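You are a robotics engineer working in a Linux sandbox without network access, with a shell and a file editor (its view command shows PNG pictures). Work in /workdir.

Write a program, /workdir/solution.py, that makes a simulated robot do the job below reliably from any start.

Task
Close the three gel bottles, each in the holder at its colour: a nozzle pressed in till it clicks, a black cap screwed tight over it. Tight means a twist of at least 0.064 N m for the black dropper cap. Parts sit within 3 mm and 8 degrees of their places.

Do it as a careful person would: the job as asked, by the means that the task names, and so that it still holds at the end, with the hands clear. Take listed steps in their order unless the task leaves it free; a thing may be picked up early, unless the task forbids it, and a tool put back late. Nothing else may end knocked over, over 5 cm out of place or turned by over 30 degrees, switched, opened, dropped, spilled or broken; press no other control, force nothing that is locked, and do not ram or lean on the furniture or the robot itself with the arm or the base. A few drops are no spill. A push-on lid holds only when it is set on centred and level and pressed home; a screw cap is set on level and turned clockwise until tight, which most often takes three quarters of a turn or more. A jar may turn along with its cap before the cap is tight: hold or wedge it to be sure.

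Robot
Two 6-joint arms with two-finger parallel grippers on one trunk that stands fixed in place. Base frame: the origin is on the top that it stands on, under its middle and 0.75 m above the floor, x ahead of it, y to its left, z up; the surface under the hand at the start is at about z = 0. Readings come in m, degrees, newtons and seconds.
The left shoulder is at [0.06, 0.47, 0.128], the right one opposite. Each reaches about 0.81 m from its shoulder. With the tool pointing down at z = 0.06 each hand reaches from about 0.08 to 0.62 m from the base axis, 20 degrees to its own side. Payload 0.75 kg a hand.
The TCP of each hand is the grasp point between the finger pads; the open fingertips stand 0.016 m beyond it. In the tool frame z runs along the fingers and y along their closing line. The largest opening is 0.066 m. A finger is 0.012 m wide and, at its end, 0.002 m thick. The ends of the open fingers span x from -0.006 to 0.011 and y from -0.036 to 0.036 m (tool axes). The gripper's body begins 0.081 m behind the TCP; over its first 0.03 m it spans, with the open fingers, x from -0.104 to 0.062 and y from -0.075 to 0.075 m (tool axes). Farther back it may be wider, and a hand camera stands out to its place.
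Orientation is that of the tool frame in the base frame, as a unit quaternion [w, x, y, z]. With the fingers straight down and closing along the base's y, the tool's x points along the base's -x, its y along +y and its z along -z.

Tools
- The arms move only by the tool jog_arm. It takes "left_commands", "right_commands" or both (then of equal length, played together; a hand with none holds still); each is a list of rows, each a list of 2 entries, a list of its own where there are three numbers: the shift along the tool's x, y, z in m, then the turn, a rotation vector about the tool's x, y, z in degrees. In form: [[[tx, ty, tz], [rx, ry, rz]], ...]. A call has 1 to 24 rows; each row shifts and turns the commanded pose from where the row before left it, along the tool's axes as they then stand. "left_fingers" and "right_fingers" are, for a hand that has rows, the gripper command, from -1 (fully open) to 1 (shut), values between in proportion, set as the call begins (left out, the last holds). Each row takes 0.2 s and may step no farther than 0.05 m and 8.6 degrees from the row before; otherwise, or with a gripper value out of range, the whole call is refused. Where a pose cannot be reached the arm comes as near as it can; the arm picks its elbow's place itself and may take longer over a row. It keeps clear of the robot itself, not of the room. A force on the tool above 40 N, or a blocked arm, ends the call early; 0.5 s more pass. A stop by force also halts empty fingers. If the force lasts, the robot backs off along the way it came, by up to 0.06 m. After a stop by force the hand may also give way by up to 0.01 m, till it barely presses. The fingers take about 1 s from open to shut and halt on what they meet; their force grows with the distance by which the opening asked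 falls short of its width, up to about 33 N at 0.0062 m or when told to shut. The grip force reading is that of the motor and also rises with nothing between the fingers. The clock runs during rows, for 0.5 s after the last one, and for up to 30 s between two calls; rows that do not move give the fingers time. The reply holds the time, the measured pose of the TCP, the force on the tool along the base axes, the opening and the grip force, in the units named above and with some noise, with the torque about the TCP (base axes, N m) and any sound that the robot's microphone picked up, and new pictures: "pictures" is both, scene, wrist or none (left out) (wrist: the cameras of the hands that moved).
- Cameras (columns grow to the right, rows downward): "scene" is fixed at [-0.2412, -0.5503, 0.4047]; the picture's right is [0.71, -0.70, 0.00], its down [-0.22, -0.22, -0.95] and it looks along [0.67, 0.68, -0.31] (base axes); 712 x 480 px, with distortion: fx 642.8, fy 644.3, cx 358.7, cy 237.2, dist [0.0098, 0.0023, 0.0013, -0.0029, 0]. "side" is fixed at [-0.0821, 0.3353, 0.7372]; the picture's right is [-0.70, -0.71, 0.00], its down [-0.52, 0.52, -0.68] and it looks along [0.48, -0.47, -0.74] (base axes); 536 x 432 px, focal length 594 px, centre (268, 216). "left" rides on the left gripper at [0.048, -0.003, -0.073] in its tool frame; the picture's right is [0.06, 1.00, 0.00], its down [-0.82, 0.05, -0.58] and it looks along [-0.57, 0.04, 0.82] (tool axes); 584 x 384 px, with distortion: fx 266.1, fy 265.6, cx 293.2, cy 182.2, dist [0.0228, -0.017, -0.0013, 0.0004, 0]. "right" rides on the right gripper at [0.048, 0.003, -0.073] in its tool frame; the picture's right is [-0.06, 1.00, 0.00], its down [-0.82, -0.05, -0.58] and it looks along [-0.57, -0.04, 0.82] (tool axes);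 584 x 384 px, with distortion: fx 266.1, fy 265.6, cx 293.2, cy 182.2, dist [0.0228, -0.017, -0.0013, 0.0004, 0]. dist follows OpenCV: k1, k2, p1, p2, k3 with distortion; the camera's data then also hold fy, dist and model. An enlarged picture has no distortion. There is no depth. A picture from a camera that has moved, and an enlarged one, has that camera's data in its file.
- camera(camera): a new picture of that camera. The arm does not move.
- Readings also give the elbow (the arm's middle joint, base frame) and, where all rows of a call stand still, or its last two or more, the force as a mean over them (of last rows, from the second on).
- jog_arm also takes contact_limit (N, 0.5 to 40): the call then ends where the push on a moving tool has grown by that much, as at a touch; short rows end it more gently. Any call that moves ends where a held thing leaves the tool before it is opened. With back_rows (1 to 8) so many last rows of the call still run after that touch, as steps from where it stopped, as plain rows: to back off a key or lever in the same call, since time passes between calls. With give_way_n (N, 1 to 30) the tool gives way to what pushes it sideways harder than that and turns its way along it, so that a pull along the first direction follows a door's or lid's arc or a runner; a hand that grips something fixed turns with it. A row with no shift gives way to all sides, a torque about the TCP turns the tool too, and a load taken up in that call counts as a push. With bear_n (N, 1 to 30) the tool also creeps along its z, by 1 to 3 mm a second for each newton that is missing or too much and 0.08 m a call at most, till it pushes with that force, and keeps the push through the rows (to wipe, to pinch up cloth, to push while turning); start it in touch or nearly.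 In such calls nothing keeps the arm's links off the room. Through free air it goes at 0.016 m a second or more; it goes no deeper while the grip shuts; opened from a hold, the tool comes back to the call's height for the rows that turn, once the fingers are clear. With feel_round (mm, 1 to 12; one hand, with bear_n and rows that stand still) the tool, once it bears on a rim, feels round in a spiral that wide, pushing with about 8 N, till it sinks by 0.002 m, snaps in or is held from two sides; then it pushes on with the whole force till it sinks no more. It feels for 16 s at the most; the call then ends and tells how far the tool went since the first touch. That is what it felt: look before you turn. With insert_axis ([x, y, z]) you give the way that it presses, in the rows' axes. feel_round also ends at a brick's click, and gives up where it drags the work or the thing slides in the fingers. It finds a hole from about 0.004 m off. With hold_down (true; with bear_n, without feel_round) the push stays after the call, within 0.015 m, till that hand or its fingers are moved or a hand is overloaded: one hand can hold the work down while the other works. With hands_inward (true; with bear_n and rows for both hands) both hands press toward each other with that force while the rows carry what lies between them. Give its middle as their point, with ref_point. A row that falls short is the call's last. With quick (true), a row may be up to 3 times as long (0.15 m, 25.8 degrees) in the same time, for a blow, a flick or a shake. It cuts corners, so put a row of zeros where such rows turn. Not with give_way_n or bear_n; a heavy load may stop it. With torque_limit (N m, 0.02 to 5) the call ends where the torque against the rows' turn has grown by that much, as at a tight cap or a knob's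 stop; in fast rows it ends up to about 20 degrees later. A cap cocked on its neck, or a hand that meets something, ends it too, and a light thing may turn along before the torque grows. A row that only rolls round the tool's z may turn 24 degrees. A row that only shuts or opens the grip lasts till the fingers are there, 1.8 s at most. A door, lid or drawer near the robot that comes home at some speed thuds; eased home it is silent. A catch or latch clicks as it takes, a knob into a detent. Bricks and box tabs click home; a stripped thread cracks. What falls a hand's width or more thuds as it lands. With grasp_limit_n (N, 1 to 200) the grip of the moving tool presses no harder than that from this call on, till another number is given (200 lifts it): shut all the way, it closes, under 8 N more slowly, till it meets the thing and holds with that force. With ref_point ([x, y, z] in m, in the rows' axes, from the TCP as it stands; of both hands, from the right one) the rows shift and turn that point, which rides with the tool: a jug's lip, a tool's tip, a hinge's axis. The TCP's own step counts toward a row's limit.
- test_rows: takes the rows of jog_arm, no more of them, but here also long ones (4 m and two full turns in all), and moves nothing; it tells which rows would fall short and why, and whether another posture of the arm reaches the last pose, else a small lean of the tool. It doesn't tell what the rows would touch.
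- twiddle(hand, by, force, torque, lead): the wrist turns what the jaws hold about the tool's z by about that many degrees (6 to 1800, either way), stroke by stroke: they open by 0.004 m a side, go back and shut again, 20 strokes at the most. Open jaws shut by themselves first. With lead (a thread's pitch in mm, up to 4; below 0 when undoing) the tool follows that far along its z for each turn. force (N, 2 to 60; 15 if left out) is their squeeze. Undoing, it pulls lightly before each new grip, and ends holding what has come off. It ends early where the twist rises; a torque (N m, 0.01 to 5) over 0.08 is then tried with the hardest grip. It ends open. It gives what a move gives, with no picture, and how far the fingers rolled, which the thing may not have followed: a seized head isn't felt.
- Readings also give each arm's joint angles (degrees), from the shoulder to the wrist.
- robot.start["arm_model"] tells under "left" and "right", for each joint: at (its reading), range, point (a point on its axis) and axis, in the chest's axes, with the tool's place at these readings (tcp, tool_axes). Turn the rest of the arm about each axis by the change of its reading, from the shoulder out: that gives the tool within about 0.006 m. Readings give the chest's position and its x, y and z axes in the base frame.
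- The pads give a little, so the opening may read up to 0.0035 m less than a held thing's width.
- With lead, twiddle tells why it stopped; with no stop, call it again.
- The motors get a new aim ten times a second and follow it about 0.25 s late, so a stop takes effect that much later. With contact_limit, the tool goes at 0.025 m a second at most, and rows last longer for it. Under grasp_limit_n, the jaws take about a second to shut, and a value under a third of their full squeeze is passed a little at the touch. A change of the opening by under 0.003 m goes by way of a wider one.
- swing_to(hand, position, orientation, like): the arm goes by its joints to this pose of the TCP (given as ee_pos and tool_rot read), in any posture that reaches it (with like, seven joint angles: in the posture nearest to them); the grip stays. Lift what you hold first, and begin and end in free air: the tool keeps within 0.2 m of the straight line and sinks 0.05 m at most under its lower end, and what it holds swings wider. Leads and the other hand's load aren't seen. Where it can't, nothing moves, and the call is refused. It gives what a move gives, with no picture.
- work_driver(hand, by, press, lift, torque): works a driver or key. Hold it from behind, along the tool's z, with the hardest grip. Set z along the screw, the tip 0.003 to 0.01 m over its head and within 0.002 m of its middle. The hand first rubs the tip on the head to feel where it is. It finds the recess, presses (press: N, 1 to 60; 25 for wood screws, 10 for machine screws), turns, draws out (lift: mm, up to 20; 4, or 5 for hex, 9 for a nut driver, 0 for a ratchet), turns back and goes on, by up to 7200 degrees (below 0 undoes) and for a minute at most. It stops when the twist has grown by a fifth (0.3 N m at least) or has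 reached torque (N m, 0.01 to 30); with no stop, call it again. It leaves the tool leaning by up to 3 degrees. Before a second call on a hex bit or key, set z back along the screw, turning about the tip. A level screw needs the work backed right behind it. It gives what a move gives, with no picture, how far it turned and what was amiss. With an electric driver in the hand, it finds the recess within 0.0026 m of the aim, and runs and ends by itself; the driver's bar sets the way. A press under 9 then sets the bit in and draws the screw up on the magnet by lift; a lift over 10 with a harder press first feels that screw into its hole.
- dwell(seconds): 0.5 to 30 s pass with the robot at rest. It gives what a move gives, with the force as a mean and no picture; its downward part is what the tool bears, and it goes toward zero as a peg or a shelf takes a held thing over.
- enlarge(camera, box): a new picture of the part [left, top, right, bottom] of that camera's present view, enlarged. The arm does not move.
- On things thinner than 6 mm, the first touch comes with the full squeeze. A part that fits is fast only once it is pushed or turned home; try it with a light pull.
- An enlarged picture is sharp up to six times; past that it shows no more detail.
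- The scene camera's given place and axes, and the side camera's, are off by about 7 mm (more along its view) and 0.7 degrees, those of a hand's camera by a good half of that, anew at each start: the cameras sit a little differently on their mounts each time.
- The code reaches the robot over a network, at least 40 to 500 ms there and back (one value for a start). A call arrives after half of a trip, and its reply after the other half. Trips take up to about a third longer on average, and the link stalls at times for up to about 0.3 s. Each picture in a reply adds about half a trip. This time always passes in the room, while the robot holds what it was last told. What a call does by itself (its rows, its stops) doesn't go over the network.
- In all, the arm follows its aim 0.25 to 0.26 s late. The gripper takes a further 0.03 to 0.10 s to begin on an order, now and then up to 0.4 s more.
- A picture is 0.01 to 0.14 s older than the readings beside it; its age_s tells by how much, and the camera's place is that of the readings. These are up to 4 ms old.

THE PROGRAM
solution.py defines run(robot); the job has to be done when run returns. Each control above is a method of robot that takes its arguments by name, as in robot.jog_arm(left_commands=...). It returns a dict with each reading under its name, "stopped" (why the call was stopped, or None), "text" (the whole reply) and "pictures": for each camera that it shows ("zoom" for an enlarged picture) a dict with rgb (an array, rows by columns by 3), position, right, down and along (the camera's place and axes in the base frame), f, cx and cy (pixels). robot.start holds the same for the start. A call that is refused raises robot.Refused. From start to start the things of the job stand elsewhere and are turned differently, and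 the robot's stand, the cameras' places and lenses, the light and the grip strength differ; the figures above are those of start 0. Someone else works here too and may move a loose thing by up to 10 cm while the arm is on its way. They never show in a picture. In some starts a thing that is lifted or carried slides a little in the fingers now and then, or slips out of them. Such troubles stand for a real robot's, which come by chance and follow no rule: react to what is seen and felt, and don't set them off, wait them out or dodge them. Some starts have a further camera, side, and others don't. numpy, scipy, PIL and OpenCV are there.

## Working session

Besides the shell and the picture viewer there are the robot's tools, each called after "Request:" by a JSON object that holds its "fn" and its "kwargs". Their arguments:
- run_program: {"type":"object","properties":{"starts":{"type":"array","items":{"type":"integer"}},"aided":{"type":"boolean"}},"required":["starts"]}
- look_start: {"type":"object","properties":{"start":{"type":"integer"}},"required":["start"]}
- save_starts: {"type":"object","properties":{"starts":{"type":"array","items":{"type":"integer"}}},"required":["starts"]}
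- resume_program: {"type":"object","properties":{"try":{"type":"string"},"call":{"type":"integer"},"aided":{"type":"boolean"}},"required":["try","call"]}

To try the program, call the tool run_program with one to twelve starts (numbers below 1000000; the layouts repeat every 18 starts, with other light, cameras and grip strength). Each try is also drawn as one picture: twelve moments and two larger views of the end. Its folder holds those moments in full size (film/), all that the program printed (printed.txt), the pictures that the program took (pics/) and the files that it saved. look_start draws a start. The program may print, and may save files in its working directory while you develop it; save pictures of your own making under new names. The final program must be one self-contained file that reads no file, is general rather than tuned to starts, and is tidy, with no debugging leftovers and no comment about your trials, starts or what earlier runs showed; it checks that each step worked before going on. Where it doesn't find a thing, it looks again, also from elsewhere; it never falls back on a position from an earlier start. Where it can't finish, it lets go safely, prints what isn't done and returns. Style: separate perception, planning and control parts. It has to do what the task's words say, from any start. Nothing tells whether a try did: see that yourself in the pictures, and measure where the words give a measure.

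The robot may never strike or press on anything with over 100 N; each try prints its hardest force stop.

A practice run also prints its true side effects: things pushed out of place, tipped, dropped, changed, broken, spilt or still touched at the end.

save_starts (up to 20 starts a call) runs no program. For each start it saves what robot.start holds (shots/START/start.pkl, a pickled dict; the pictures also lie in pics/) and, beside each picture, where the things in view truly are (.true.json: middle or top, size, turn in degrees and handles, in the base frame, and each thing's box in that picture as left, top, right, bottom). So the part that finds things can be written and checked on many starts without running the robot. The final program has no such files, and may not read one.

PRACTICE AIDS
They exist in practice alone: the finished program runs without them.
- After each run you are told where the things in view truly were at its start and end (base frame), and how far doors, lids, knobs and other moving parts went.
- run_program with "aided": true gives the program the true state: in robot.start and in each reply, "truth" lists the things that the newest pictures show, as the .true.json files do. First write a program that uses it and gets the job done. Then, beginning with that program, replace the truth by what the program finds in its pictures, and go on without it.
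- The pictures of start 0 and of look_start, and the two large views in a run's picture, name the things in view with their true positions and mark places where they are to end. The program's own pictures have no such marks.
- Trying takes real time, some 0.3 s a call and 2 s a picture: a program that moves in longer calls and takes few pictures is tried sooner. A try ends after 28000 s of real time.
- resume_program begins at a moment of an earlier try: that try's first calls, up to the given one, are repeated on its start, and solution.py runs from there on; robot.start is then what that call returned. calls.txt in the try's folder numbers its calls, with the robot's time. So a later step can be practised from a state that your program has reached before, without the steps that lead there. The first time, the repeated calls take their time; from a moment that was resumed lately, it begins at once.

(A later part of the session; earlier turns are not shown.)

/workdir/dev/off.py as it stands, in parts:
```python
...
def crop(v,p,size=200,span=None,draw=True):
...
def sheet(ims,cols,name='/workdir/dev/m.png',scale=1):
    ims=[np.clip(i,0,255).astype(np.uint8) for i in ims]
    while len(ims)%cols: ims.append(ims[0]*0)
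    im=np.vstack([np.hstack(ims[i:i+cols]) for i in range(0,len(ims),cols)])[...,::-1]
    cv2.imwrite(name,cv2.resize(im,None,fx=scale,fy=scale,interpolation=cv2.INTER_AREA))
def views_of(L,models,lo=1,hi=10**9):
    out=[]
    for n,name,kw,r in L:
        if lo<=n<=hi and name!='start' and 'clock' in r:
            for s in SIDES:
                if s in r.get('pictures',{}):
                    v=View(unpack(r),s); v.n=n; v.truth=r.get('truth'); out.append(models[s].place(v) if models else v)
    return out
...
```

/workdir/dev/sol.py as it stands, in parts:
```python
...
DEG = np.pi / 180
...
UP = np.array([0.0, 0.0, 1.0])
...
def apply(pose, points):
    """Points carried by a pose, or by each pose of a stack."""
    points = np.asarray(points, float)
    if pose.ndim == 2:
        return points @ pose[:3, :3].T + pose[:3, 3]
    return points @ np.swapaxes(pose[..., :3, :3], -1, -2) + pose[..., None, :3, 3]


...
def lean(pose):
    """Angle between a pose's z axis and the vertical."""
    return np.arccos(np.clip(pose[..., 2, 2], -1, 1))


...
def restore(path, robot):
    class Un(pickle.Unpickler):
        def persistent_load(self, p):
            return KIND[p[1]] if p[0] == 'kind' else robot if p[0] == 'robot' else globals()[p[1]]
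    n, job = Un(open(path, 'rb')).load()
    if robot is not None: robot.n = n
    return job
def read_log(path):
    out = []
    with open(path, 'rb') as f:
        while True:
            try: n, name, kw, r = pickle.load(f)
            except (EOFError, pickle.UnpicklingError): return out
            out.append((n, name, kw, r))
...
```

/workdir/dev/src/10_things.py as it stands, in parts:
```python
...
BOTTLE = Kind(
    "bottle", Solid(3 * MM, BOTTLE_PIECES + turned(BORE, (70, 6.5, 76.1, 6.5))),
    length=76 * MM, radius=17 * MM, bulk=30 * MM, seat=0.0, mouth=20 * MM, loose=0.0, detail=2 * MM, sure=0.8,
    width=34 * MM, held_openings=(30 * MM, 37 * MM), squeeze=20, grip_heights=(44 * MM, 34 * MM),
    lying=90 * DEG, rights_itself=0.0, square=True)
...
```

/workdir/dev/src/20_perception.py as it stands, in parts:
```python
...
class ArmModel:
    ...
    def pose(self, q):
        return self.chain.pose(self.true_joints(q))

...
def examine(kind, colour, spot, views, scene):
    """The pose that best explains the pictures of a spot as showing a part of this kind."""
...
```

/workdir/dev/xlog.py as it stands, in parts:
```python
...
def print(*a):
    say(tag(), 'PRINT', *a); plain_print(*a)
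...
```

Request:
{"fn": "run_program", "kwargs": {"starts": [901,902,904,905,906,908,909,912,913,914,915,916], "aided": true}}

```text
start 901: the program ran to its end; ended at 1666 s after 771 calls; force stops 0; side effects: none; picture: runs/019_start901/film.png
truly, at the start (base frame, m): bottle holder middle [0.261, 0.025, 0.022], turned -92.0 degrees; green gel bottle middle [0.345, 0.221, 0.047], turned 177.0 degrees; red gel bottle middle [0.193, 0.114, 0.047], turned 43.0 degrees; blue gel bottle middle [0.289, 0.339, 0.017], turned 20.0 degrees; dropper nozzle middle [0.415, 0.079, 0.025], turned 68.0 degrees; dropper nozzle middle [0.339, 0.04, 0.025], turned -75.0 degrees; dropper nozzle middle [0.444, -0.041, 0.016], turned 73.0 degrees; black dropper cap middle [0.153, -0.045, 0.012], turned 108.0 degrees; black dropper cap middle [0.282, -0.153, 0.031], turned 39.0 degrees; black dropper cap middle [0.393, -0.116, 0.031], turned -115.0 degrees; grey project board middle [0.31, 0.024, 0.011], turned -92.0 degrees; leaflet middle [0.581, -0.014, 0.133], turned -90.0 degrees
truly, at the end (base frame, m): bottle holder middle [0.258, 0.021, 0.022], turned -93.0 degrees; green gel bottle middle [0.265, 0.083, 0.053], turned 85.0 degrees; red gel bottle middle [0.262, 0.021, 0.053], turned -5.0 degrees; blue gel bottle middle [0.259, -0.041, 0.053], turned 175.0 degrees; dropper nozzle middle [0.265, 0.083, 0.098], turned 6.0 degrees; dropper nozzle middle [0.262, 0.021, 0.098], turned -79.0 degrees; dropper nozzle middle [0.259, -0.041, 0.098], turned -36.0 degrees; black dropper cap middle [0.265, 0.083, 0.099], turned -28.0 degrees; black dropper cap middle [0.259, -0.041, 0.099], turned 34.0 degrees; black dropper cap middle [0.262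, 0.021, 0.099], turned -88.0 degrees; blue painting t-shirt middle [0.322, -0.627, 0.044]
All three bottles are closed.

start 902: the program ran to its end; ended at 1431 s after 828 calls; force stops 0; side effects: none; picture: runs/019_start902/film.png
truly, at the start (base frame, m): bottle holder middle [0.18, -0.009, 0.022], turned -10.0 degrees; green gel bottle middle [0.321, 0.107, 0.047], turned -170.0 degrees; red gel bottle middle [0.087, 0.13, 0.017], turned -168.0 degrees; blue gel bottle middle [0.285, 0.285, 0.017], turned -105.0 degrees; dropper nozzle middle [0.368, 0.06, 0.025], turned -22.0 degrees; dropper nozzle middle [0.384, 0.018, 0.025], turned 173.0 degrees; dropper nozzle middle [0.281, -0.086, 0.025], turned -157.0 degrees; black dropper cap middle [0.126, -0.102, 0.031], turned 31.0 degrees; black dropper cap middle [0.254, -0.184, 0.031], turned -169.0 degrees; black dropper cap middle [0.306, -0.163, 0.031], turned -93.0 degrees; leaflet middle [0.532, 0.035, 0.133], turned -90.0 degrees; grey project board middle [0.255, -0.019, 0.011], turned -93.0 degrees
truly, at the end (base frame, m): bottle holder middle [0.18, -0.007, 0.022], turned -11.0 degrees; green gel bottle middle [0.12, 0.009, 0.053], turned -103.0 degrees; red gel bottle middle [0.181, -0.003, 0.053], turned -103.0 degrees; blue gel bottle middle [0.242, -0.015, 0.053], turned -103.0 degrees; dropper nozzle middle [0.181, -0.003, 0.098], turned -20.0 degrees; dropper nozzle middle [0.12, 0.009, 0.098], turned 174.0 degrees; dropper nozzle middle [0.242, -0.015, 0.099], turned -158.0 degrees; black dropper cap middle [0.12, 0.009, 0.099], turned -12.0 degrees; black dropper cap middle [0.181, -0.003, 0.099], turned -147.0 degrees; black dropper cap middle [0.242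, -0.015, 0.099], turned -75.0 degrees; blue painting t-shirt middle [0.272, -0.727, 0.044]
All three bottles are closed.

start 904: the program ran to its end; ended at 1634 s after 826 calls; force stops 0; side effects: none; picture: runs/019_start904/film.png
truly, at the start (base frame, m): bottle holder middle [0.265, 0.096, 0.022], turned -90.0 degrees; green gel bottle middle [0.391, 0.193, 0.047], turned 22.0 degrees; red gel bottle middle [0.144, 0.143, 0.038], turned 110.0 degrees; blue gel bottle middle [0.31, 0.28, 0.047], turned -127.0 degrees; dropper nozzle middle [0.394, 0.145, 0.028], turned -90.0 degrees; dropper nozzle middle [0.347, 0.114, 0.025], turned -154.0 degrees; dropper nozzle middle [0.475, 0.024, 0.01], turned -102.0 degrees; black dropper cap middle [0.206, -0.065, 0.031], turned 117.0 degrees; black dropper cap middle [0.29, -0.125, 0.031], turned 163.0 degrees; black dropper cap middle [0.347, -0.047, 0.031], turned -113.0 degrees; grey project board middle [0.314, 0.096, 0.011], turned -90.0 degrees; leaflet middle [0.583, 0.092, 0.133], turned -90.0 degrees
truly, at the end (base frame, m): bottle holder middle [0.262, 0.099, 0.022], turned -90.0 degrees; green gel bottle middle [0.267, 0.161, 0.053], turned -2.0 degrees; red gel bottle middle [0.266, 0.099, 0.053], turned 88.0 degrees; blue gel bottle middle [0.266, 0.037, 0.053], turned 178.0 degrees; dropper nozzle middle [0.267, 0.161, 0.098], turned -108.0 degrees; dropper nozzle middle [0.266, 0.099, 0.098], turned -158.0 degrees; dropper nozzle middle [0.266, 0.038, 0.098], turned -51.0 degrees; black dropper cap middle [0.266, 0.099, 0.099], turned 129.0 degrees; black dropper cap middle [0.267, 0.161, 0.099], turned -134.0 degrees; black dropper cap middle [0.266, 0.037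, 0.099], turned -114.0 degrees; blue painting t-shirt middle [0.322, -0.577, 0.044]; grey project board middle [0.313, 0.097, 0.011], turned -90.0 degrees
Looking again: the nozzle is not firmly between the fingers.
All three bottles are closed.

start 905: the program ran to its end; ended at 1302 s after 753 calls; force stops 0; side effects: none; picture: runs/019_start905/film.png
truly, at the start (base frame, m): bottle holder middle [0.152, 0.017, 0.022], turned -91.0 degrees; green gel bottle middle [0.327, 0.183, 0.047], turned -141.0 degrees; red gel bottle middle [0.108, 0.203, 0.047], turned -85.0 degrees; blue gel bottle middle [0.182, 0.255, 0.047], turned -91.0 degrees; dropper nozzle middle [0.243, 0.048, 0.025], turned -136.0 degrees; dropper nozzle middle [0.257, -0.006, 0.025], turned 122.0 degrees; dropper nozzle middle [0.317, -0.035, 0.025], turned -20.0 degrees; black dropper cap middle [0.038, -0.069, 0.012], turned -101.0 degrees; black dropper cap middle [0.2, -0.205, 0.031], turned 100.0 degrees; black dropper cap middle [0.276, -0.116, 0.031], turned -64.0 degrees; leaflet middle [0.477, 0.007, 0.133], turned -91.0 degrees; grey project board middle [0.201, 0.016, 0.011], turned -91.0 degrees
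truly, at the end (base frame, m): bottle holder middle [0.151, 0.016, 0.022], turned -92.0 degrees; green gel bottle middle [0.157, 0.078, 0.053], turned 176.0 degrees; red gel bottle middle [0.155, 0.016, 0.053], turned -94.0 degrees; blue gel bottle middle [0.153, -0.046, 0.053], turned -94.0 degrees; dropper nozzle middle [0.157, 0.078, 0.098], turned -170.0 degrees; dropper nozzle middle [0.155, 0.016, 0.098], turned 65.0 degrees; dropper nozzle middle [0.153, -0.046, 0.098], turned 20.0 degrees; black dropper cap middle [0.157, 0.078, 0.099], turned -21.0 degrees; black dropper cap middle [0.155, 0.016, 0.099], turned 115.0 degrees; black dropper cap middle [0.153, -0.046, 0.099], turned -51.0 degrees; blue painting t-shirt middle [0.222, -0.677, 0.044]
All three bottles are closed.

start 906: the program ran to its end; ended at 1704 s after 858 calls; force stops 0; side effects: none; picture: runs/019_start906/film.png
truly, at the start (base frame, m): bottle holder middle [0.259, -0.025, 0.022], turned -89.0 degrees; green gel bottle middle [0.394, 0.14, 0.047], turned -98.0 degrees; red gel bottle middle [0.117, 0.072, 0.017], turned -156.0 degrees; blue gel bottle middle [0.307, 0.161, 0.047], turned -11.0 degrees; dropper nozzle middle [0.359, 0.073, 0.025], turned -88.0 degrees; dropper nozzle middle [0.418, -0.029, 0.025], turned 151.0 degrees; dropper nozzle middle [0.342, -0.077, 0.025], turned -123.0 degrees; black dropper cap middle [0.189, -0.124, 0.031], turned -121.0 degrees; black dropper cap middle [0.312, -0.229, 0.031], turned -89.0 degrees; black dropper cap middle [0.361, -0.143, 0.031], turned -99.0 degrees; grey project board middle [0.308, -0.024, 0.011], turned -89.0 degrees; leaflet middle [0.564, -0.044, 0.133], turned -92.0 degrees
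truly, at the end (base frame, m): bottle holder middle [0.254, -0.033, 0.022], turned -90.0 degrees; green gel bottle middle [0.257, 0.029, 0.053], turned 179.0 degrees; red gel bottle middle [0.258, -0.033, 0.053], turned 178.0 degrees; blue gel bottle middle [0.258, -0.095, 0.053], turned -92.0 degrees; dropper nozzle middle [0.257, 0.029, 0.098], turned -90.0 degrees; dropper nozzle middle [0.258, -0.033, 0.098], turned 28.0 degrees; dropper nozzle middle [0.258, -0.095, 0.098], turned -126.0 degrees; black dropper cap middle [0.258, -0.095, 0.099], turned -125.0 degrees; black dropper cap middle [0.257, 0.029, 0.099], turned -80.0 degrees; black dropper cap middle [0.258, -0.033, 0.099], turned -86.0 degrees; blue painting t-shirt middle [0.322, -0.677, 0.044]
Looking again: the left arm stopped: stopped in row 8 (left hand): the held thing left the tool; the commanded pose is now the measured one.
Looking again: the left arm stopped: stopped in row 8 (left hand): the held thing left the tool; the commanded pose is now the measured one.
All three bottles are closed.

start 908: the program ran to its end; ended at 1976 s after 897 calls; force stops 0; side effects: none; picture: runs/019_start908/film.png
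truly, at the start (base frame, m): bottle holder middle [0.255, 0.045, 0.022], turned 172.0 degrees; green gel bottle middle [0.474, 0.173, 0.033], turned 170.0 degrees; red gel bottle middle [0.198, 0.198, 0.047], turned -179.0 degrees; blue gel bottle middle [0.299, 0.263, 0.047], turned -95.0 degrees; dropper nozzle middle [0.437, 0.108, 0.016], turned 33.0 degrees; dropper nozzle middle [0.444, 0.023, 0.007], turned -97.0 degrees; dropper nozzle middle [0.336, -0.026, 0.025], turned -128.0 degrees; black dropper cap middle [0.161, -0.031, 0.031], turned -43.0 degrees; black dropper cap middle [0.287, -0.165, 0.031], turned 142.0 degrees; black dropper cap middle [0.384, -0.102, 0.031], turned -9.0 degrees; grey project board middle [0.289, 0.053, 0.011], turned -96.0 degrees; leaflet middle [0.584, 0.037, 0.133], turned -91.0 degrees
truly, at the end (base frame, m): bottle holder middle [0.254, 0.05, 0.022], turned 172.0 degrees; green gel bottle middle [0.461, 0.127, 0.021], turned -154.0 degrees; red gel bottle middle [0.253, 0.046, 0.053], turned 170.0 degrees; blue gel bottle middle [0.192, 0.056, 0.053], turned -100.0 degrees; dropper nozzle middle [0.192, 0.055, 0.098], turned -78.0 degrees; dropper nozzle middle [0.444, 0.023, 0.007], turned -97.0 degrees; dropper nozzle middle [0.253, 0.046, 0.098], turned 86.0 degrees; black dropper cap middle [0.192, 0.055, 0.099], turned -40.0 degrees; black dropper cap middle [0.286, -0.163, 0.031], turned 142.0 degrees; black dropper cap middle [0.253, 0.046, 0.099], turned 7.0 degrees; blue painting t-shirt middle [0.322, -0.627, 0.044]; grey project board middle [0.288, 0.054, 0.011], turned -96.0 degrees
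Looking again: the left arm stopped: stopped in row 8 (left hand): the held thing left the tool; the commanded pose is now the measured one.
Looking again: there is no way to grip a bottle.
Looking again: the green bottle is not where it was.
Looking again: a bottle is missing.
Looking again: the green bottle is not where it was.
Looking again: the green bottle is not where it was.
Looking again: a bottle is missing.
Looking again: the green bottle is not where it was.
Looking again: the green bottle is not where it was.
Looking again: a bottle is missing.
Not done: the green bottle is not in the holder; the green bottle has no nozzle clicked in; the green bottle has no cap screwed tight.

start 909: the program ran to its end; ended at 2253 s after 919 calls; force stops 0; side effects: none; picture: runs/019_start909/film.png
truly, at the start (base frame, m): bottle holder middle [0.226, 0.009, 0.022], turned 27.0 degrees; green gel bottle middle [0.324, 0.241, 0.047], turned 171.0 degrees; red gel bottle middle [0.07, 0.147, 0.022], turned -85.0 degrees; blue gel bottle middle [0.267, 0.267, 0.047], turned -89.0 degrees; dropper nozzle middle [0.377, 0.134, 0.025], turned 35.0 degrees; dropper nozzle middle [0.366, 0.055, 0.025], turned 152.0 degrees; dropper nozzle middle [0.368, -0.008, 0.025], turned 65.0 degrees; black dropper cap middle [0.075, -0.051, 0.022], turned -14.0 degrees; black dropper cap middle [0.265, -0.143, 0.031], turned -89.0 degrees; black dropper cap middle [0.298, -0.097, 0.031], turned -122.0 degrees; grey project board middle [0.261, 0.062, 0.011], turned -89.0 degrees; leaflet middle [0.517, 0.117, 0.133], turned -92.0 degrees
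truly, at the end (base frame, m): bottle holder middle [0.223, 0.012, 0.022], turned 28.0 degrees; green gel bottle middle [0.166, -0.014, 0.053], turned 117.0 degrees; red gel bottle middle [0.07, 0.147, 0.022], turned -85.0 degrees; blue gel bottle middle [0.275, 0.045, 0.053], turned -153.0 degrees; dropper nozzle middle [0.376, 0.135, 0.025], turned 35.0 degrees; dropper nozzle middle [0.275, 0.045, 0.098], turned -87.0 degrees; dropper nozzle middle [0.166, -0.014, 0.098], turned 69.0 degrees; black dropper cap middle [0.166, -0.014, 0.099], turned 102.0 degrees; black dropper cap middle [0.264, -0.142, 0.031], turned -89.0 degrees; black dropper cap middle [0.275, 0.045, 0.099], turned -94.0 degrees; blue painting t-shirt middle [0.272, -0.627, 0.044]; grey project board middle [0.26, 0.063, 0.011], turned -89.0 degrees; leaflet middle [0.517, 0.117, 0.133], turned -92.0 degrees
Looking again: there is no way to grip a bottle.
Looking again: there is no way to grip a bottle.
Looking again: there is no way to grip a bottle.
Looking again: there is no way to grip a bottle.
Looking again: there is no way to grip a bottle.
Looking again: there is no way to grip a bottle.
Looking again: there is no way to grip a bottle.
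Looking again: there is no way to grip a bottle.
Looking again: there is no way to grip a bottle.
Looking again: there is no way to grip a bottle.
Looking again: the nozzle is not where it was.
Not done: the red bottle is not in the holder; the red bottle has no nozzle clicked in; the red bottle has no cap screwed tight.

start 912: the program ran to its end; ended at 1885 s after 887 calls; force stops 0; side effects: none; picture: runs/019_start912/film.png
truly, at the start (base frame, m): bottle holder middle [0.256, 0.049, 0.022], turned 85.0 degrees; green gel bottle middle [0.404, 0.155, 0.047], turned -43.0 degrees; red gel bottle middle [0.189, 0.22, 0.047], turned 15.0 degrees; blue gel bottle middle [0.309, 0.315, 0.022], turned -178.0 degrees; dropper nozzle middle [0.339, 0.073, 0.025], turned -167.0 degrees; dropper nozzle middle [0.406, 0.025, 0.025], turned 153.0 degrees; dropper nozzle middle [0.348, -0.078, 0.025], turned 72.0 degrees; black dropper cap middle [0.214, -0.165, 0.031], turned -78.0 degrees; black dropper cap middle [0.324, -0.209, 0.031], turned 4.0 degrees; black dropper cap middle [0.375, -0.124, 0.031], turned -47.0 degrees; grey project board middle [0.293, 0.021, 0.011], turned -88.0 degrees; leaflet middle [0.549, 0.014, 0.133], turned -90.0 degrees
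truly, at the end (base frame, m): bottle holder middle [0.255, 0.048, 0.022], turned 84.0 degrees; green gel bottle middle [0.244, -0.013, 0.053], turned -98.0 degrees; red gel bottle middle [0.251, 0.049, 0.053], turned -8.0 degrees; blue gel bottle middle [0.309, 0.315, 0.022], turned -178.0 degrees; dropper nozzle middle [0.251, 0.049, 0.098], turned 126.0 degrees; dropper nozzle middle [0.405, 0.025, 0.025], turned 153.0 degrees; dropper nozzle middle [0.244, -0.013, 0.098], turned 81.0 degrees; black dropper cap middle [0.244, -0.013, 0.099], turned -72.0 degrees; black dropper cap middle [0.323, -0.21, 0.031], turned 4.0 degrees; black dropper cap middle [0.251, 0.049, 0.099], turned -27.0 degrees; blue painting t-shirt middle [0.322, -0.677, 0.044]
Looking again: there is no way to grip a bottle.
Looking again: there is no way to grip a bottle.
Looking again: there is no way to grip a bottle.
Looking again: there is no way to grip a bottle.
Looking again: there is no way to grip a bottle.
Looking again: there is no way to grip a bottle.
Looking again: there is no way to grip a bottle.
Looking again: there is no way to grip a bottle.
Looking again: there is no way to grip a bottle.
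Looking again: there is no way to grip a bottle.
Not done: the blue bottle is not in the holder; the blue bottle has no nozzle clicked in; the blue bottle has no cap screwed tight.

start 913: the program ran to its end; ended at 2204 s after 907 calls; force stops 0; side effects: none; picture: runs/019_start913/film.png
truly, at the start (base frame, m): bottle holder middle [0.156, 0.0, 0.022], turned -90.0 degrees; green gel bottle middle [0.327, 0.099, 0.047], turned -150.0 degrees; red gel bottle middle [0.091, 0.181, 0.047], turned -50.0 degrees; blue gel bottle middle [0.217, 0.238, 0.047], turned -16.0 degrees; dropper nozzle middle [0.32, 0.041, 0.025], turned 31.0 degrees; dropper nozzle middle [0.318, -0.011, 0.025], turned 100.0 degrees; dropper nozzle middle [0.238, -0.042, 0.025], turned 36.0 degrees; black dropper cap middle [0.175, -0.161, 0.031], turned -136.0 degrees; black dropper cap middle [0.205, -0.205, 0.031], turned -90.0 degrees; black dropper cap middle [0.359, -0.154, 0.019], turned 132.0 degrees; leaflet middle [0.47, 0.0, 0.133], turned -90.0 degrees; grey project board middle [0.205, 0.0, 0.011], turned -90.0 degrees
truly, at the end (base frame, m): bottle holder middle [0.156, 0.001, 0.022], turned -90.0 degrees; green gel bottle middle [0.16, 0.063, 0.053], turned 178.0 degrees; red gel bottle middle [0.16, 0.001, 0.053], turned -92.0 degrees; blue gel bottle middle [0.24, -0.008, 0.028], turned -86.0 degrees; dropper nozzle middle [0.16, 0.063, 0.098], turned 119.0 degrees; dropper nozzle middle [0.157, -0.064, 0.022], turned -37.0 degrees; dropper nozzle middle [0.227, -0.066, 0.017], turned -43.0 degrees; black dropper cap middle [0.16, 0.001, 0.099], turned -136.0 degrees; black dropper cap middle [0.16, 0.063, 0.099], turned -69.0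 degrees; black dropper cap middle [0.359, -0.154, 0.019], turned 132.0 degrees; blue painting t-shirt middle [0.222, -0.677, 0.044]
Looking again: the left arm stopped: stopped in row 19 (left hand): the held thing left the tool; the commanded pose is now the measured one.
Looking again: a bottle is missing.
Looking again: there is no way to grip a bottle.
Looking again: there is no way to grip a bottle.
Looking again: there is no way to grip a bottle.
Looking again: there is no way to grip a bottle.
Looking again: there is no way to grip a bottle.
Looking again: there is no way to grip a bottle.
Looking again: there is no way to grip a bottle.
Looking again: there is no way to grip a bottle.
Looking again: the nozzle is not firmly between the fingers.
Not done: the blue bottle is not in the holder; the blue bottle has no nozzle clicked in; the blue bottle has no cap screwed tight.

start 914: the program ran to its end; ended at 1550 s after 700 calls; force stops 0; side effects: none; picture: runs/019_start914/film.png
truly, at the start (base frame, m): bottle holder middle [0.19, -0.079, 0.022], turned -151.0 degrees; green gel bottle middle [0.345, 0.044, 0.047], turned -109.0 degrees; red gel bottle middle [0.21, 0.074, 0.047], turned 7.0 degrees; blue gel bottle middle [0.248, 0.173, 0.047], turned 80.0 degrees; dropper nozzle middle [0.376, -0.038, 0.025], turned 138.0 degrees; dropper nozzle middle [0.331, -0.063, 0.028], turned -86.0 degrees; dropper nozzle middle [0.36, -0.095, 0.025], turned 79.0 degrees; black dropper cap middle [0.251, -0.203, 0.031], turned 37.0 degrees; black dropper cap middle [0.293, -0.266, 0.031], turned -92.0 degrees; black dropper cap middle [0.354, -0.246, 0.031], turned -68.0 degrees; leaflet middle [0.525, -0.038, 0.133], turned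 -92.0 degrees; grey project board middle [0.251, -0.069, 0.011], turned -86.0 degrees; blue painting t-shirt middle [0.272, -0.727, 0.044]
truly, at the end (base frame, m): bottle holder middle [0.186, -0.086, 0.022], turned -151.0 degrees; green gel bottle middle [0.243, -0.06, 0.053], turned -153.0 degrees; red gel bottle middle [0.188, -0.09, 0.053], turned -153.0 degrees; blue gel bottle middle [0.134, -0.12, 0.053], turned 27.0 degrees; dropper nozzle middle [0.134, -0.12, 0.098], turned 148.0 degrees; dropper nozzle middle [0.243, -0.06, 0.098], turned -73.0 degrees; dropper nozzle middle [0.188, -0.09, 0.099], turned 149.0 degrees; black dropper cap middle [0.188, -0.09, 0.099], turned 57.0 degrees; black dropper cap middle [0.243, -0.06, 0.099], turned -86.0 degrees; black dropper cap middle [0.134, -0.12, 0.099], turned -41.0 degrees; blue painting t-shirt middle [0.272, -0.727, 0.044]; grey project board middle [0.25, -0.071, 0.011], turned -86.0 degrees
All three bottles are closed.

start 915: the program ran to its end; ended at 1265 s after 747 calls; force stops 0; side effects: none; picture: runs/019_start915/film.png
truly, at the start (base frame, m): bottle holder middle [0.179, 0.019, 0.022], turned -90.0 degrees; green gel bottle middle [0.36, 0.11, 0.047], turned -108.0 degrees; red gel bottle middle [0.163, 0.167, 0.047], turned 36.0 degrees; blue gel bottle middle [0.226, 0.236, 0.047], turned 81.0 degrees; dropper nozzle middle [0.285, 0.084, 0.025], turned 8.0 degrees; dropper nozzle middle [0.368, 0.019, 0.025], turned -57.0 degrees; dropper nozzle middle [0.326, -0.089, 0.025], turned 90.0 degrees; black dropper cap middle [0.151, -0.144, 0.031], turned -24.0 degrees; black dropper cap middle [0.259, -0.272, 0.012], turned -178.0 degrees;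 black dropper cap middle [0.309, -0.152, 0.031], turned 168.0 degrees; leaflet middle [0.525, -0.002, 0.133], turned -89.0 degrees; grey project board middle [0.249, 0.005, 0.011], turned -85.0 degrees
truly, at the end (base frame, m): bottle holder middle [0.177, 0.015, 0.022], turned -91.0 degrees; green gel bottle middle [0.182, 0.077, 0.053], turned 177.0 degrees; red gel bottle middle [0.181, 0.015, 0.053], turned -3.0 degrees; blue gel bottle middle [0.18, -0.047, 0.053], turned 87.0 degrees; dropper nozzle middle [0.182, 0.077, 0.099], turned -8.0 degrees; dropper nozzle middle [0.181, 0.016, 0.099], turned -67.0 degrees; dropper nozzle middle [0.18, -0.047, 0.098], turned 103.0 degrees; black dropper cap middle [0.18, -0.047, 0.099], turned -26.0 degrees; black dropper cap middle [0.182, 0.077, 0.099], turned -36.0 degrees; black dropper cap middle [0.181, 0.015, 0.099], turned -165.0 degrees; blue painting t-shirt middle [0.272, -0.677, 0.044]
All three bottles are closed.

start 916: the program ran to its end; ended at 1519 s after 806 calls; force stops 1, the hardest at 44 N; side effects: none; picture: runs/019_start916/film.png
truly, at the start (base frame, m): bottle holder middle [0.202, -0.006, 0.022], turned -126.0 degrees; green gel bottle middle [0.404, 0.123, 0.047], turned 14.0 degrees; red gel bottle middle [0.257, 0.147, 0.047], turned -20.0 degrees; blue gel bottle middle [0.309, 0.224, 0.047], turned 12.0 degrees; dropper nozzle middle [0.331, 0.101, 0.025], turned -137.0 degrees; dropper nozzle middle [0.444, 0.009, 0.016], turned -18.0 degrees; dropper nozzle middle [0.363, -0.089, 0.025], turned -99.0 degrees; black dropper cap middle [0.251, -0.182, 0.031], turned 119.0 degrees; black dropper cap middle [0.268, -0.31, 0.022], turned -15.0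 degrees; black dropper cap middle [0.457, -0.137, 0.013], turned -95.0 degrees; grey project board middle [0.305, 0.0, 0.011], turned -90.0 degrees; leaflet middle [0.572, -0.01, 0.133], turned -89.0 degrees
truly, at the end (base frame, m): bottle holder middle [0.201, -0.009, 0.022], turned -125.0 degrees; green gel bottle middle [0.241, 0.039, 0.053], turned -35.0 degrees; red gel bottle middle [0.28, -0.059, 0.047], turned -77.0 degrees; blue gel bottle middle [0.169, -0.062, 0.053], turned -35.0 degrees; dropper nozzle middle [0.241, 0.039, 0.098], turned -142.0 degrees; dropper nozzle middle [0.169, -0.062, 0.098], turned 36.0 degrees; dropper nozzle middle [0.28, -0.059, 0.092], turned -112.0 degrees; black dropper cap middle [0.169, -0.062, 0.099], turned 133.0 degrees; black dropper cap middle [0.24, -0.12, 0.031], turned 55.0 degrees; black dropper cap middle [0.457, -0.137, 0.012], turned -93.0 degrees; blue painting t-shirt middle [0.322, -0.677, 0.044]
Looking again: the cap does not go in.
Looking again: the right arm stopped: stopped in row 6 (right hand): the force on the tool passed its limit at 44 N (the readings are from after the stop); the commanded pose is now the measured one.
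Looking again: the holder is not where it was.
Looking again: the holder is not where it was.
Looking again: the holder is not where it was.
Looking again: the holder is not where it was.
Looking again: the holder is not where it was.
Looking again: the holder is not where it was.
Looking again: the holder is not where it was.
Looking again: the holder is not where it was.
Not done: the red bottle has no cap screwed tight; the green bottle has no cap screwed tight.
```

```bash
cd /workdir; for n in 908 909 912 913; do echo "== $n"; grep -E "PRINT|DONE|PUT|PICK|!!|Traceback|review|RECOVER|LET GO|closer|calib" runs/019_start$n/log.txt | sed 's/; the commanded pose.*//; s/cpu.*//' | cut -c1-170 | awk '/PICK nozzle/ && !s {s=1; if (FILENAME!="") exit} {print}' | head -30; done
```

```text
== 908
  43    110 calibration True 0.85 [array([ 1.4,  0.5, -0.7, -2.9, -2.4, -2. ,  0. , -0.1, -0.1]), array([-0.2,  0.5, -0.6, -0.7,  0.2,  0.6, -0.2,  0.1, -0.1])] leaflet T
  43    110 review 20 red bottle [205. 199.  39.] lean 0 sc 0.84; green bottle [476. 173.  29.] lean 59 sc 0.71; blue bottle [307. 263.  39.] lean 0 sc 0.82; cap [165. -2
  43    110 PICK red bottle [205. 199.  39.] lean 0 sc 0.84 left slant 0 cost 0.2 last
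  73    188 DONE [1, 0, 0]
  73    188 PICK blue bottle [307. 263.  39.] lean 0 sc 0.82 left slant 0 cost 0.4 last
 109    248 DONE [1, 0, 1]
 116    267 closer [ 0.4  0.1 -0.7  1.1 -2.   1.3] green bottle [476. 173.  29.] lean 57 sc 0.58
 116    267 PICK green bottle [476. 173.  29.] lean 57 sc 0.58 left slant 56 cost 4.1 to [300. 160.   9.] lean 0
 125    293   !! left stopped in row 8 (left hand): the held thing left the tool
 125    293 PRINT Looking again: the left arm stopped: stopped in row 8 (left hand): the held thing left the tool
 125    293 RECOVER False [0.48 0.17 0.03] green bottle
 138    323 review 4 green bottle [465. 132.  20.] lean 88 sc 0.56 missing [] 
 144    348 closer [-2.3  0.1  3.   4.4 -2.1  2.4] green bottle [464. 133.  21.] lean 91 sc 0.58
 144    348 PRINT Looking again: there is no way to grip a bottle.
 144    348 RECOVER True None None
 173    425 review 14  missing [] 
 180    445 PRINT Looking again: the green bottle is not where it was.
 180    445 RECOVER True [0.46 0.13 0.02] None
 218    539 review 18  missing [('bottle', 'green', 1)] 
 218    539 PRINT Looking again: a bottle is missing.
 218    539 RECOVER True None None
 252    637 review 16 green bottle [463. 133.  21.] lean 92 sc 0.66 missing [] 
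 259    670 PRINT Looking again: the green bottle is not where it was.
 259    670 RECOVER True [0.46 0.13 0.02] None
 297    766 review 18 green bottle [464. 132.  22.] lean 90 sc 0.67 missing [] 
 304    797 PRINT Looking again: the green bottle is not where it was.
 304    797 RECOVER True [0.46 0.13 0.02] None
 342    890 review 18  missing [('bottle', 'green', 1)] 
 342    890 PRINT Looking again: a bottle is missing.
 342    890 RECOVER True None None
== 909
  43    123 calibration True 0.89 [array([-0.9,  0.1, -0. ,  1.2,  1. , -0.8,  0.2, -0.4, -0.3]), array([-0.8, -0.2,  0.2,  3. , -1.3, -1.5,  0.3,  0. ,  0.1])] leaflet T
  43    123 review 20 red bottle [ 77. 148.  22.] lean 88 sc 0.72; green bottle [324. 244.  39.] lean 0 sc 0.85; blue bottle [267. 269.  39.] lean 0 sc 0.86; cap [ 267. -
  43    123 PICK blue bottle [267. 269.  39.] lean 0 sc 0.86 left slant 0 cost 0.2 last
  70    209 DONE [0, 0, 1]
  70    209 PICK green bottle [324. 244.  39.] lean 0 sc 0.85 left slant 0 cost 0.2 last
 109    285 DONE [0, 1, 1]
 115    302 closer [ 0.4 -2.1  1.8  8.9 -0.3 -0.6] red bottle [ 77. 146.  23.] lean 89 sc 0.69
 115    302 PRINT Looking again: there is no way to grip a bottle.
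 115    302 RECOVER False None None
 145    392 review 14  missing [] 
 152    416 closer [-0.1 -0.2  0.   0.1 -0.1 -0.2] red bottle [ 77. 146.  23.] lean 89 sc 0.69
 152    416 PRINT Looking again: there is no way to grip a bottle.
 152    416 RECOVER True None None
 181    500 review 14  missing [] 
 188    524 closer [ 0.  -0.4 -0.7 -0.2  0.7 -0.4] red bottle [ 77. 146.  23.] lean 89 sc 0.72
 188    524 PRINT Looking again: there is no way to grip a bottle.
 188    524 RECOVER True None None
 221    618 review 16  missing [] 
 228    644 closer [-0.1  0.4  0.7  0.4 -0.5  0.4] red bottle [ 77. 146.  23.] lean 89 sc 0.70
 228    644 PRINT Looking again: there is no way to grip a bottle.
 228    644 RECOVER True None None
 258    729 review 14  missing [] 
 265    753 closer [ 0.1  0.4  0.2  0.1 -0.5  0.2] red bottle [ 77. 147.  23.] lean 90 sc 0.66
 265    753 PRINT Looking again: there is no way to grip a bottle.
 265    753 RECOVER True None None
 294    837 review 14  missing [] 
 301    862 closer [ 0.  -0.2 -0.  -0.1  0.1 -0. ] red bottle [ 77. 146.  24.] lean 89 sc 0.69
 301    862 PRINT Looking again: there is no way to grip a bottle.
 301    862 RECOVER True None None
 334    960 review 16  missing [] 
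== 912
  43    112 calibration True 0.91 [array([-0. , -0.2,  0.1, -0.5,  2.7,  3.1,  0.2,  0. , -0. ]), array([-0.9, -0.4,  0.3,  3. ,  2.2, -2.9,  0.1, -0.1, -0.3])] leaflet T
  43    112 review 20 red bottle [181. 222.  39.] lean 0 sc 0.90; green bottle [397. 157.  39.] lean 0 sc 0.78; blue bottle [302. 306.  22.] lean 89 sc 0.61; cap [ 316. -
  43    112 PICK red bottle [181. 222.  39.] lean 0 sc 0.90 left slant 0 cost 0.2 last
  76    196 DONE [1, 0, 0]
  76    196 PICK green bottle [397. 157.  39.] lean 0 sc 0.78 left slant 0 cost 0.1 last
 108    253 DONE [1, 1, 0]
 114    269 closer [   1.7  -57.1   -1.7 -108.9   -7.7  139. ] blue bottle [301. 309.  21.] lean 88 sc 0.61
 114    269 PRINT Looking again: there is no way to grip a bottle.
 114    269 RECOVER False None None
 143    347 review 14  missing [] 
 150    368 closer [ 0.4  0.1  1.7 -0.8 -5.   0.1] blue bottle [301. 309.  22.] lean 89 sc 0.73
 150    368 PRINT Looking again: there is no way to grip a bottle.
 150    368 RECOVER True None None
 180    442 review 14  missing [] 
 187    463 closer [-0.1 -0.3  0.3  0.2 -0.6  0.1] blue bottle [301. 308.  22.] lean 88 sc 0.70
 187    463 PRINT Looking again: there is no way to grip a bottle.
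 187    463 RECOVER True None None
 220    547 review 16  missing [] 
 227    569 closer [ 0.1  0.2  0.1 -0.2 -0.2 -0.1] blue bottle [301. 309.  23.] lean 89 sc 0.72
 227    569 PRINT Looking again: there is no way to grip a bottle.
 227    569 RECOVER True None None
 256    643 review 14  missing [] 
 263    664 closer [-0.1 -0.1 -0.1  0.2  1.1  0.3] blue bottle [301. 308.  23.] lean 88 sc 0.69
 263    664 PRINT Looking again: there is no way to grip a bottle.
 263    664 RECOVER True None None
 293    742 review 14  missing [] 
 300    763 closer [-0.2  0.  -0.5  0.3  1.3 -0.3] blue bottle [301. 308.  22.] lean 88 sc 0.72
 300    763 PRINT Looking again: there is no way to grip a bottle.
 300    763 RECOVER True None None
 333    848 review 16  missing [] 
== 913
  43    123 calibration True 0.83 [array([ 1.3,  0.9, -1. , -1.9, -0.2,  2.3, -0.1,  0. , -0.2]), array([ 0.5,  0.1, -0.2, -2.9,  2.1,  0.3, -0.3,  0. , -0. ])] leaflet T
  43    123 review 20 red bottle [ 91. 180.  39.] lean 0 sc 0.87; green bottle [326.  96.  39.] lean 0 sc 0.76; blue bottle [218. 236.  39.] lean 0 sc 0.90; cap [ 200. -2
  43    123 PICK green bottle [326.  96.  39.] lean 0 sc 0.76 left slant 0 cost 0.1 last
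  72    208 DONE [0, 1, 0]
  72    208 PICK red bottle [ 91. 180.  39.] lean 0 sc 0.87 left slant 0 cost 0.2 last
 100    262 DONE [1, 1, 0]
 100    262 PICK blue bottle [218. 236.  39.] lean 0 sc 0.90 left slant 0 cost 0.4 last
 112    291   !! left stopped in row 19 (left hand): the held thing left the tool
 112    291 PRINT Looking again: the left arm stopped: stopped in row 19 (left hand): the held thing left the tool
 112    291 RECOVER False [ 0.16 -0.07  0.13] blue bottle
 126    328 review 4  missing [('bottle', 'blue', 1)] 
 126    328 PRINT Looking again: a bottle is missing.
 126    328 RECOVER True None None
 156    430 review 14 blue bottle [228. -14.  28.] lean 93 sc 0.55 missing [] 
 162    458 closer [ 0.3 -3.2  1.6 -7.1  0.  -2.6] blue bottle [229. -16.  29.] lean 93 sc 0.66
 162    458 PRINT Looking again: there is no way to grip a bottle.
 162    458 RECOVER True None None
 193    549 review 14  missing [] 
 199    568 closer [-55.8   0.2  -3.   -9.6  10.  179.1] blue bottle [233. -16.  30.] lean 87 sc 0.61
 199    568 PRINT Looking again: there is no way to grip a bottle.
 199    568 RECOVER True None None
 234    673 review 16  missing [] 
 240    692 closer [-1.7  0.7 -2.3  1.5 -1.9  0.4] blue bottle [231. -15.  28.] lean 85 sc 0.67
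 240    692 PRINT Looking again: there is no way to grip a bottle.
 240    692 RECOVER True None None
 271    783 review 14  missing [] 
 277    802 closer [-0.   0.6 -0.6  2.7 -1.1 -0.7] blue bottle [231. -15.  28.] lean 84 sc 0.65
 277    802 PRINT Looking again: there is no way to grip a bottle.
 277    802 RECOVER True None None
 308    893 review 14  missing [] 
```

```bash
cd /workdir; python3 - <<'E'
import cv2,numpy as np,glob
ims=[]
for n in (908,909,912,913):
    im=cv2.imread(f'/workdir/runs/019_start{n}/film.png'); ims.append(im[600:,:640])
cv2.imwrite('/workdir/dev/m.png',np.vstack([np.hstack(ims[:2]),np.hstack(ims[2:])]))
E
```

```text
(no output)
```

View /workdir/dev/m.png

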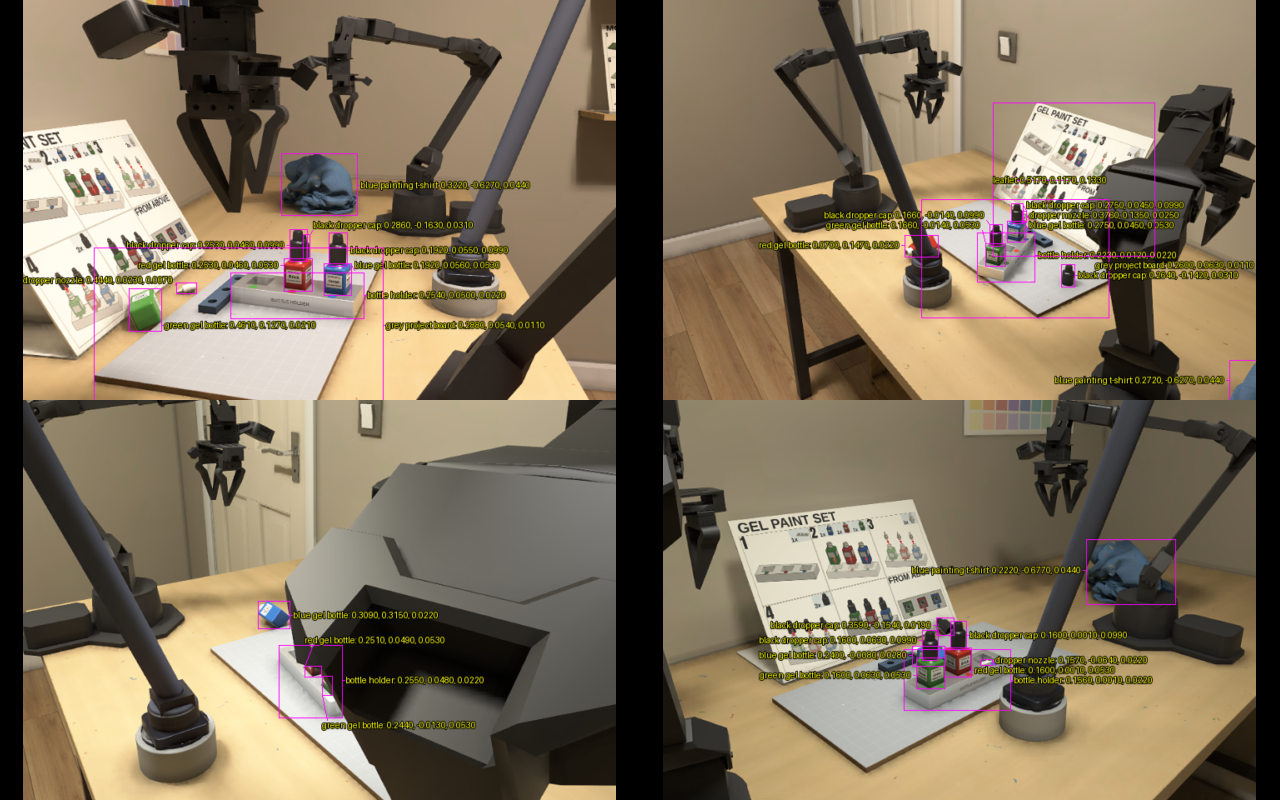

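```bash
cd /workdir; cat > dev/t.py <<'E'
from off import *
ims=[]
for n,lo,hi in ((908,110,116),(908,139,144),(909,110,115),(912,144,150),(913,157,162)):
    run=f'/workdir/runs/019_start{n}'; L=read_log(run+'/log.pkl')
    job=restore(sorted(glob.glob(run+'/ck_*'))[0],None); V=views_of(L,job.models,lo,hi); sc=job.scene
    col={908:'green',909:'red',912:'blue',913:'blue'}[n]
    t=[t for t in V[-1].truth if col+' gel' in t['name']][0]
    p=examine(BOTTLE,col,np.array(t['centre'])+[.004,0,0],V,sc)
    roll=np.arctan2(p.pose[2,1],p.pose[2,0])/DEG%90
    print(n,t,p.middle,apply(p.pose,UP*.038),lean(p.pose)/DEG,'roll',roll,p.score)
    for v in V[-3:]: ims+=[crop(v,p,280,draw=False),crop(v,p,280)]
sheet(ims,6)
E
OMP_NUM_THREADS=1 python3 dev/t.py
```

```text
908 {'name': 'green gel bottle', 'centre': [0.474, 0.173, 0.033], 'size': [0.034, 0.034, 0.076], 'yaw': 170.0, 'tilt': 58, 'foot_top_z': [-0.001, 0.067]} [0.48 0.17 0.03] [0.48 0.17 0.03] 56.927873020488036 roll 84.256050413754 0.5770417708848573
908 {'name': 'green gel bottle', 'centre': [0.46, 0.127, 0.021], 'size': [0.034, 0.034, 0.076], 'yaw': -153.0, 'tilt': 90, 'foot_top_z': [-0.001, 0.043]} [0.46 0.13 0.02] [0.47 0.13 0.02] 91.26455480196876 roll 19.05580849035036 0.5650430751554846
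909 {'name': 'red gel bottle', 'centre': [0.07, 0.147, 0.022], 'size': [0.034, 0.034, 0.076], 'yaw': -85.0, 'tilt': 90, 'foot_top_z': [-0.002, 0.046]} [0.08 0.15 0.02] [0.07 0.15 0.02] 91.1078484433016 roll 33.330614725277655 0.5730931858570882
912 {'name': 'blue gel bottle', 'centre': [0.309, 0.315, 0.022], 'size': [0.034, 0.034, 0.076], 'yaw': -178.0, 'tilt': 90, 'foot_top_z': [-0.002, 0.046]} [0.3  0.31 0.02] [0.3  0.32 0.02] 88.21845829942765 roll 39.185559884315325 0.7353828728441911
913 {'name': 'blue gel bottle', 'centre': [0.241, -0.013, 0.028], 'size': [0.034, 0.034, 0.076], 'yaw': -89.0, 'tilt': 86, 'foot_top_z': [0.009, 0.048]} [ 0.23 -0.02  0.03] [ 0.24 -0.02  0.03] 91.76813604388246 roll 7.983608470900208 0.4760566631696617
```

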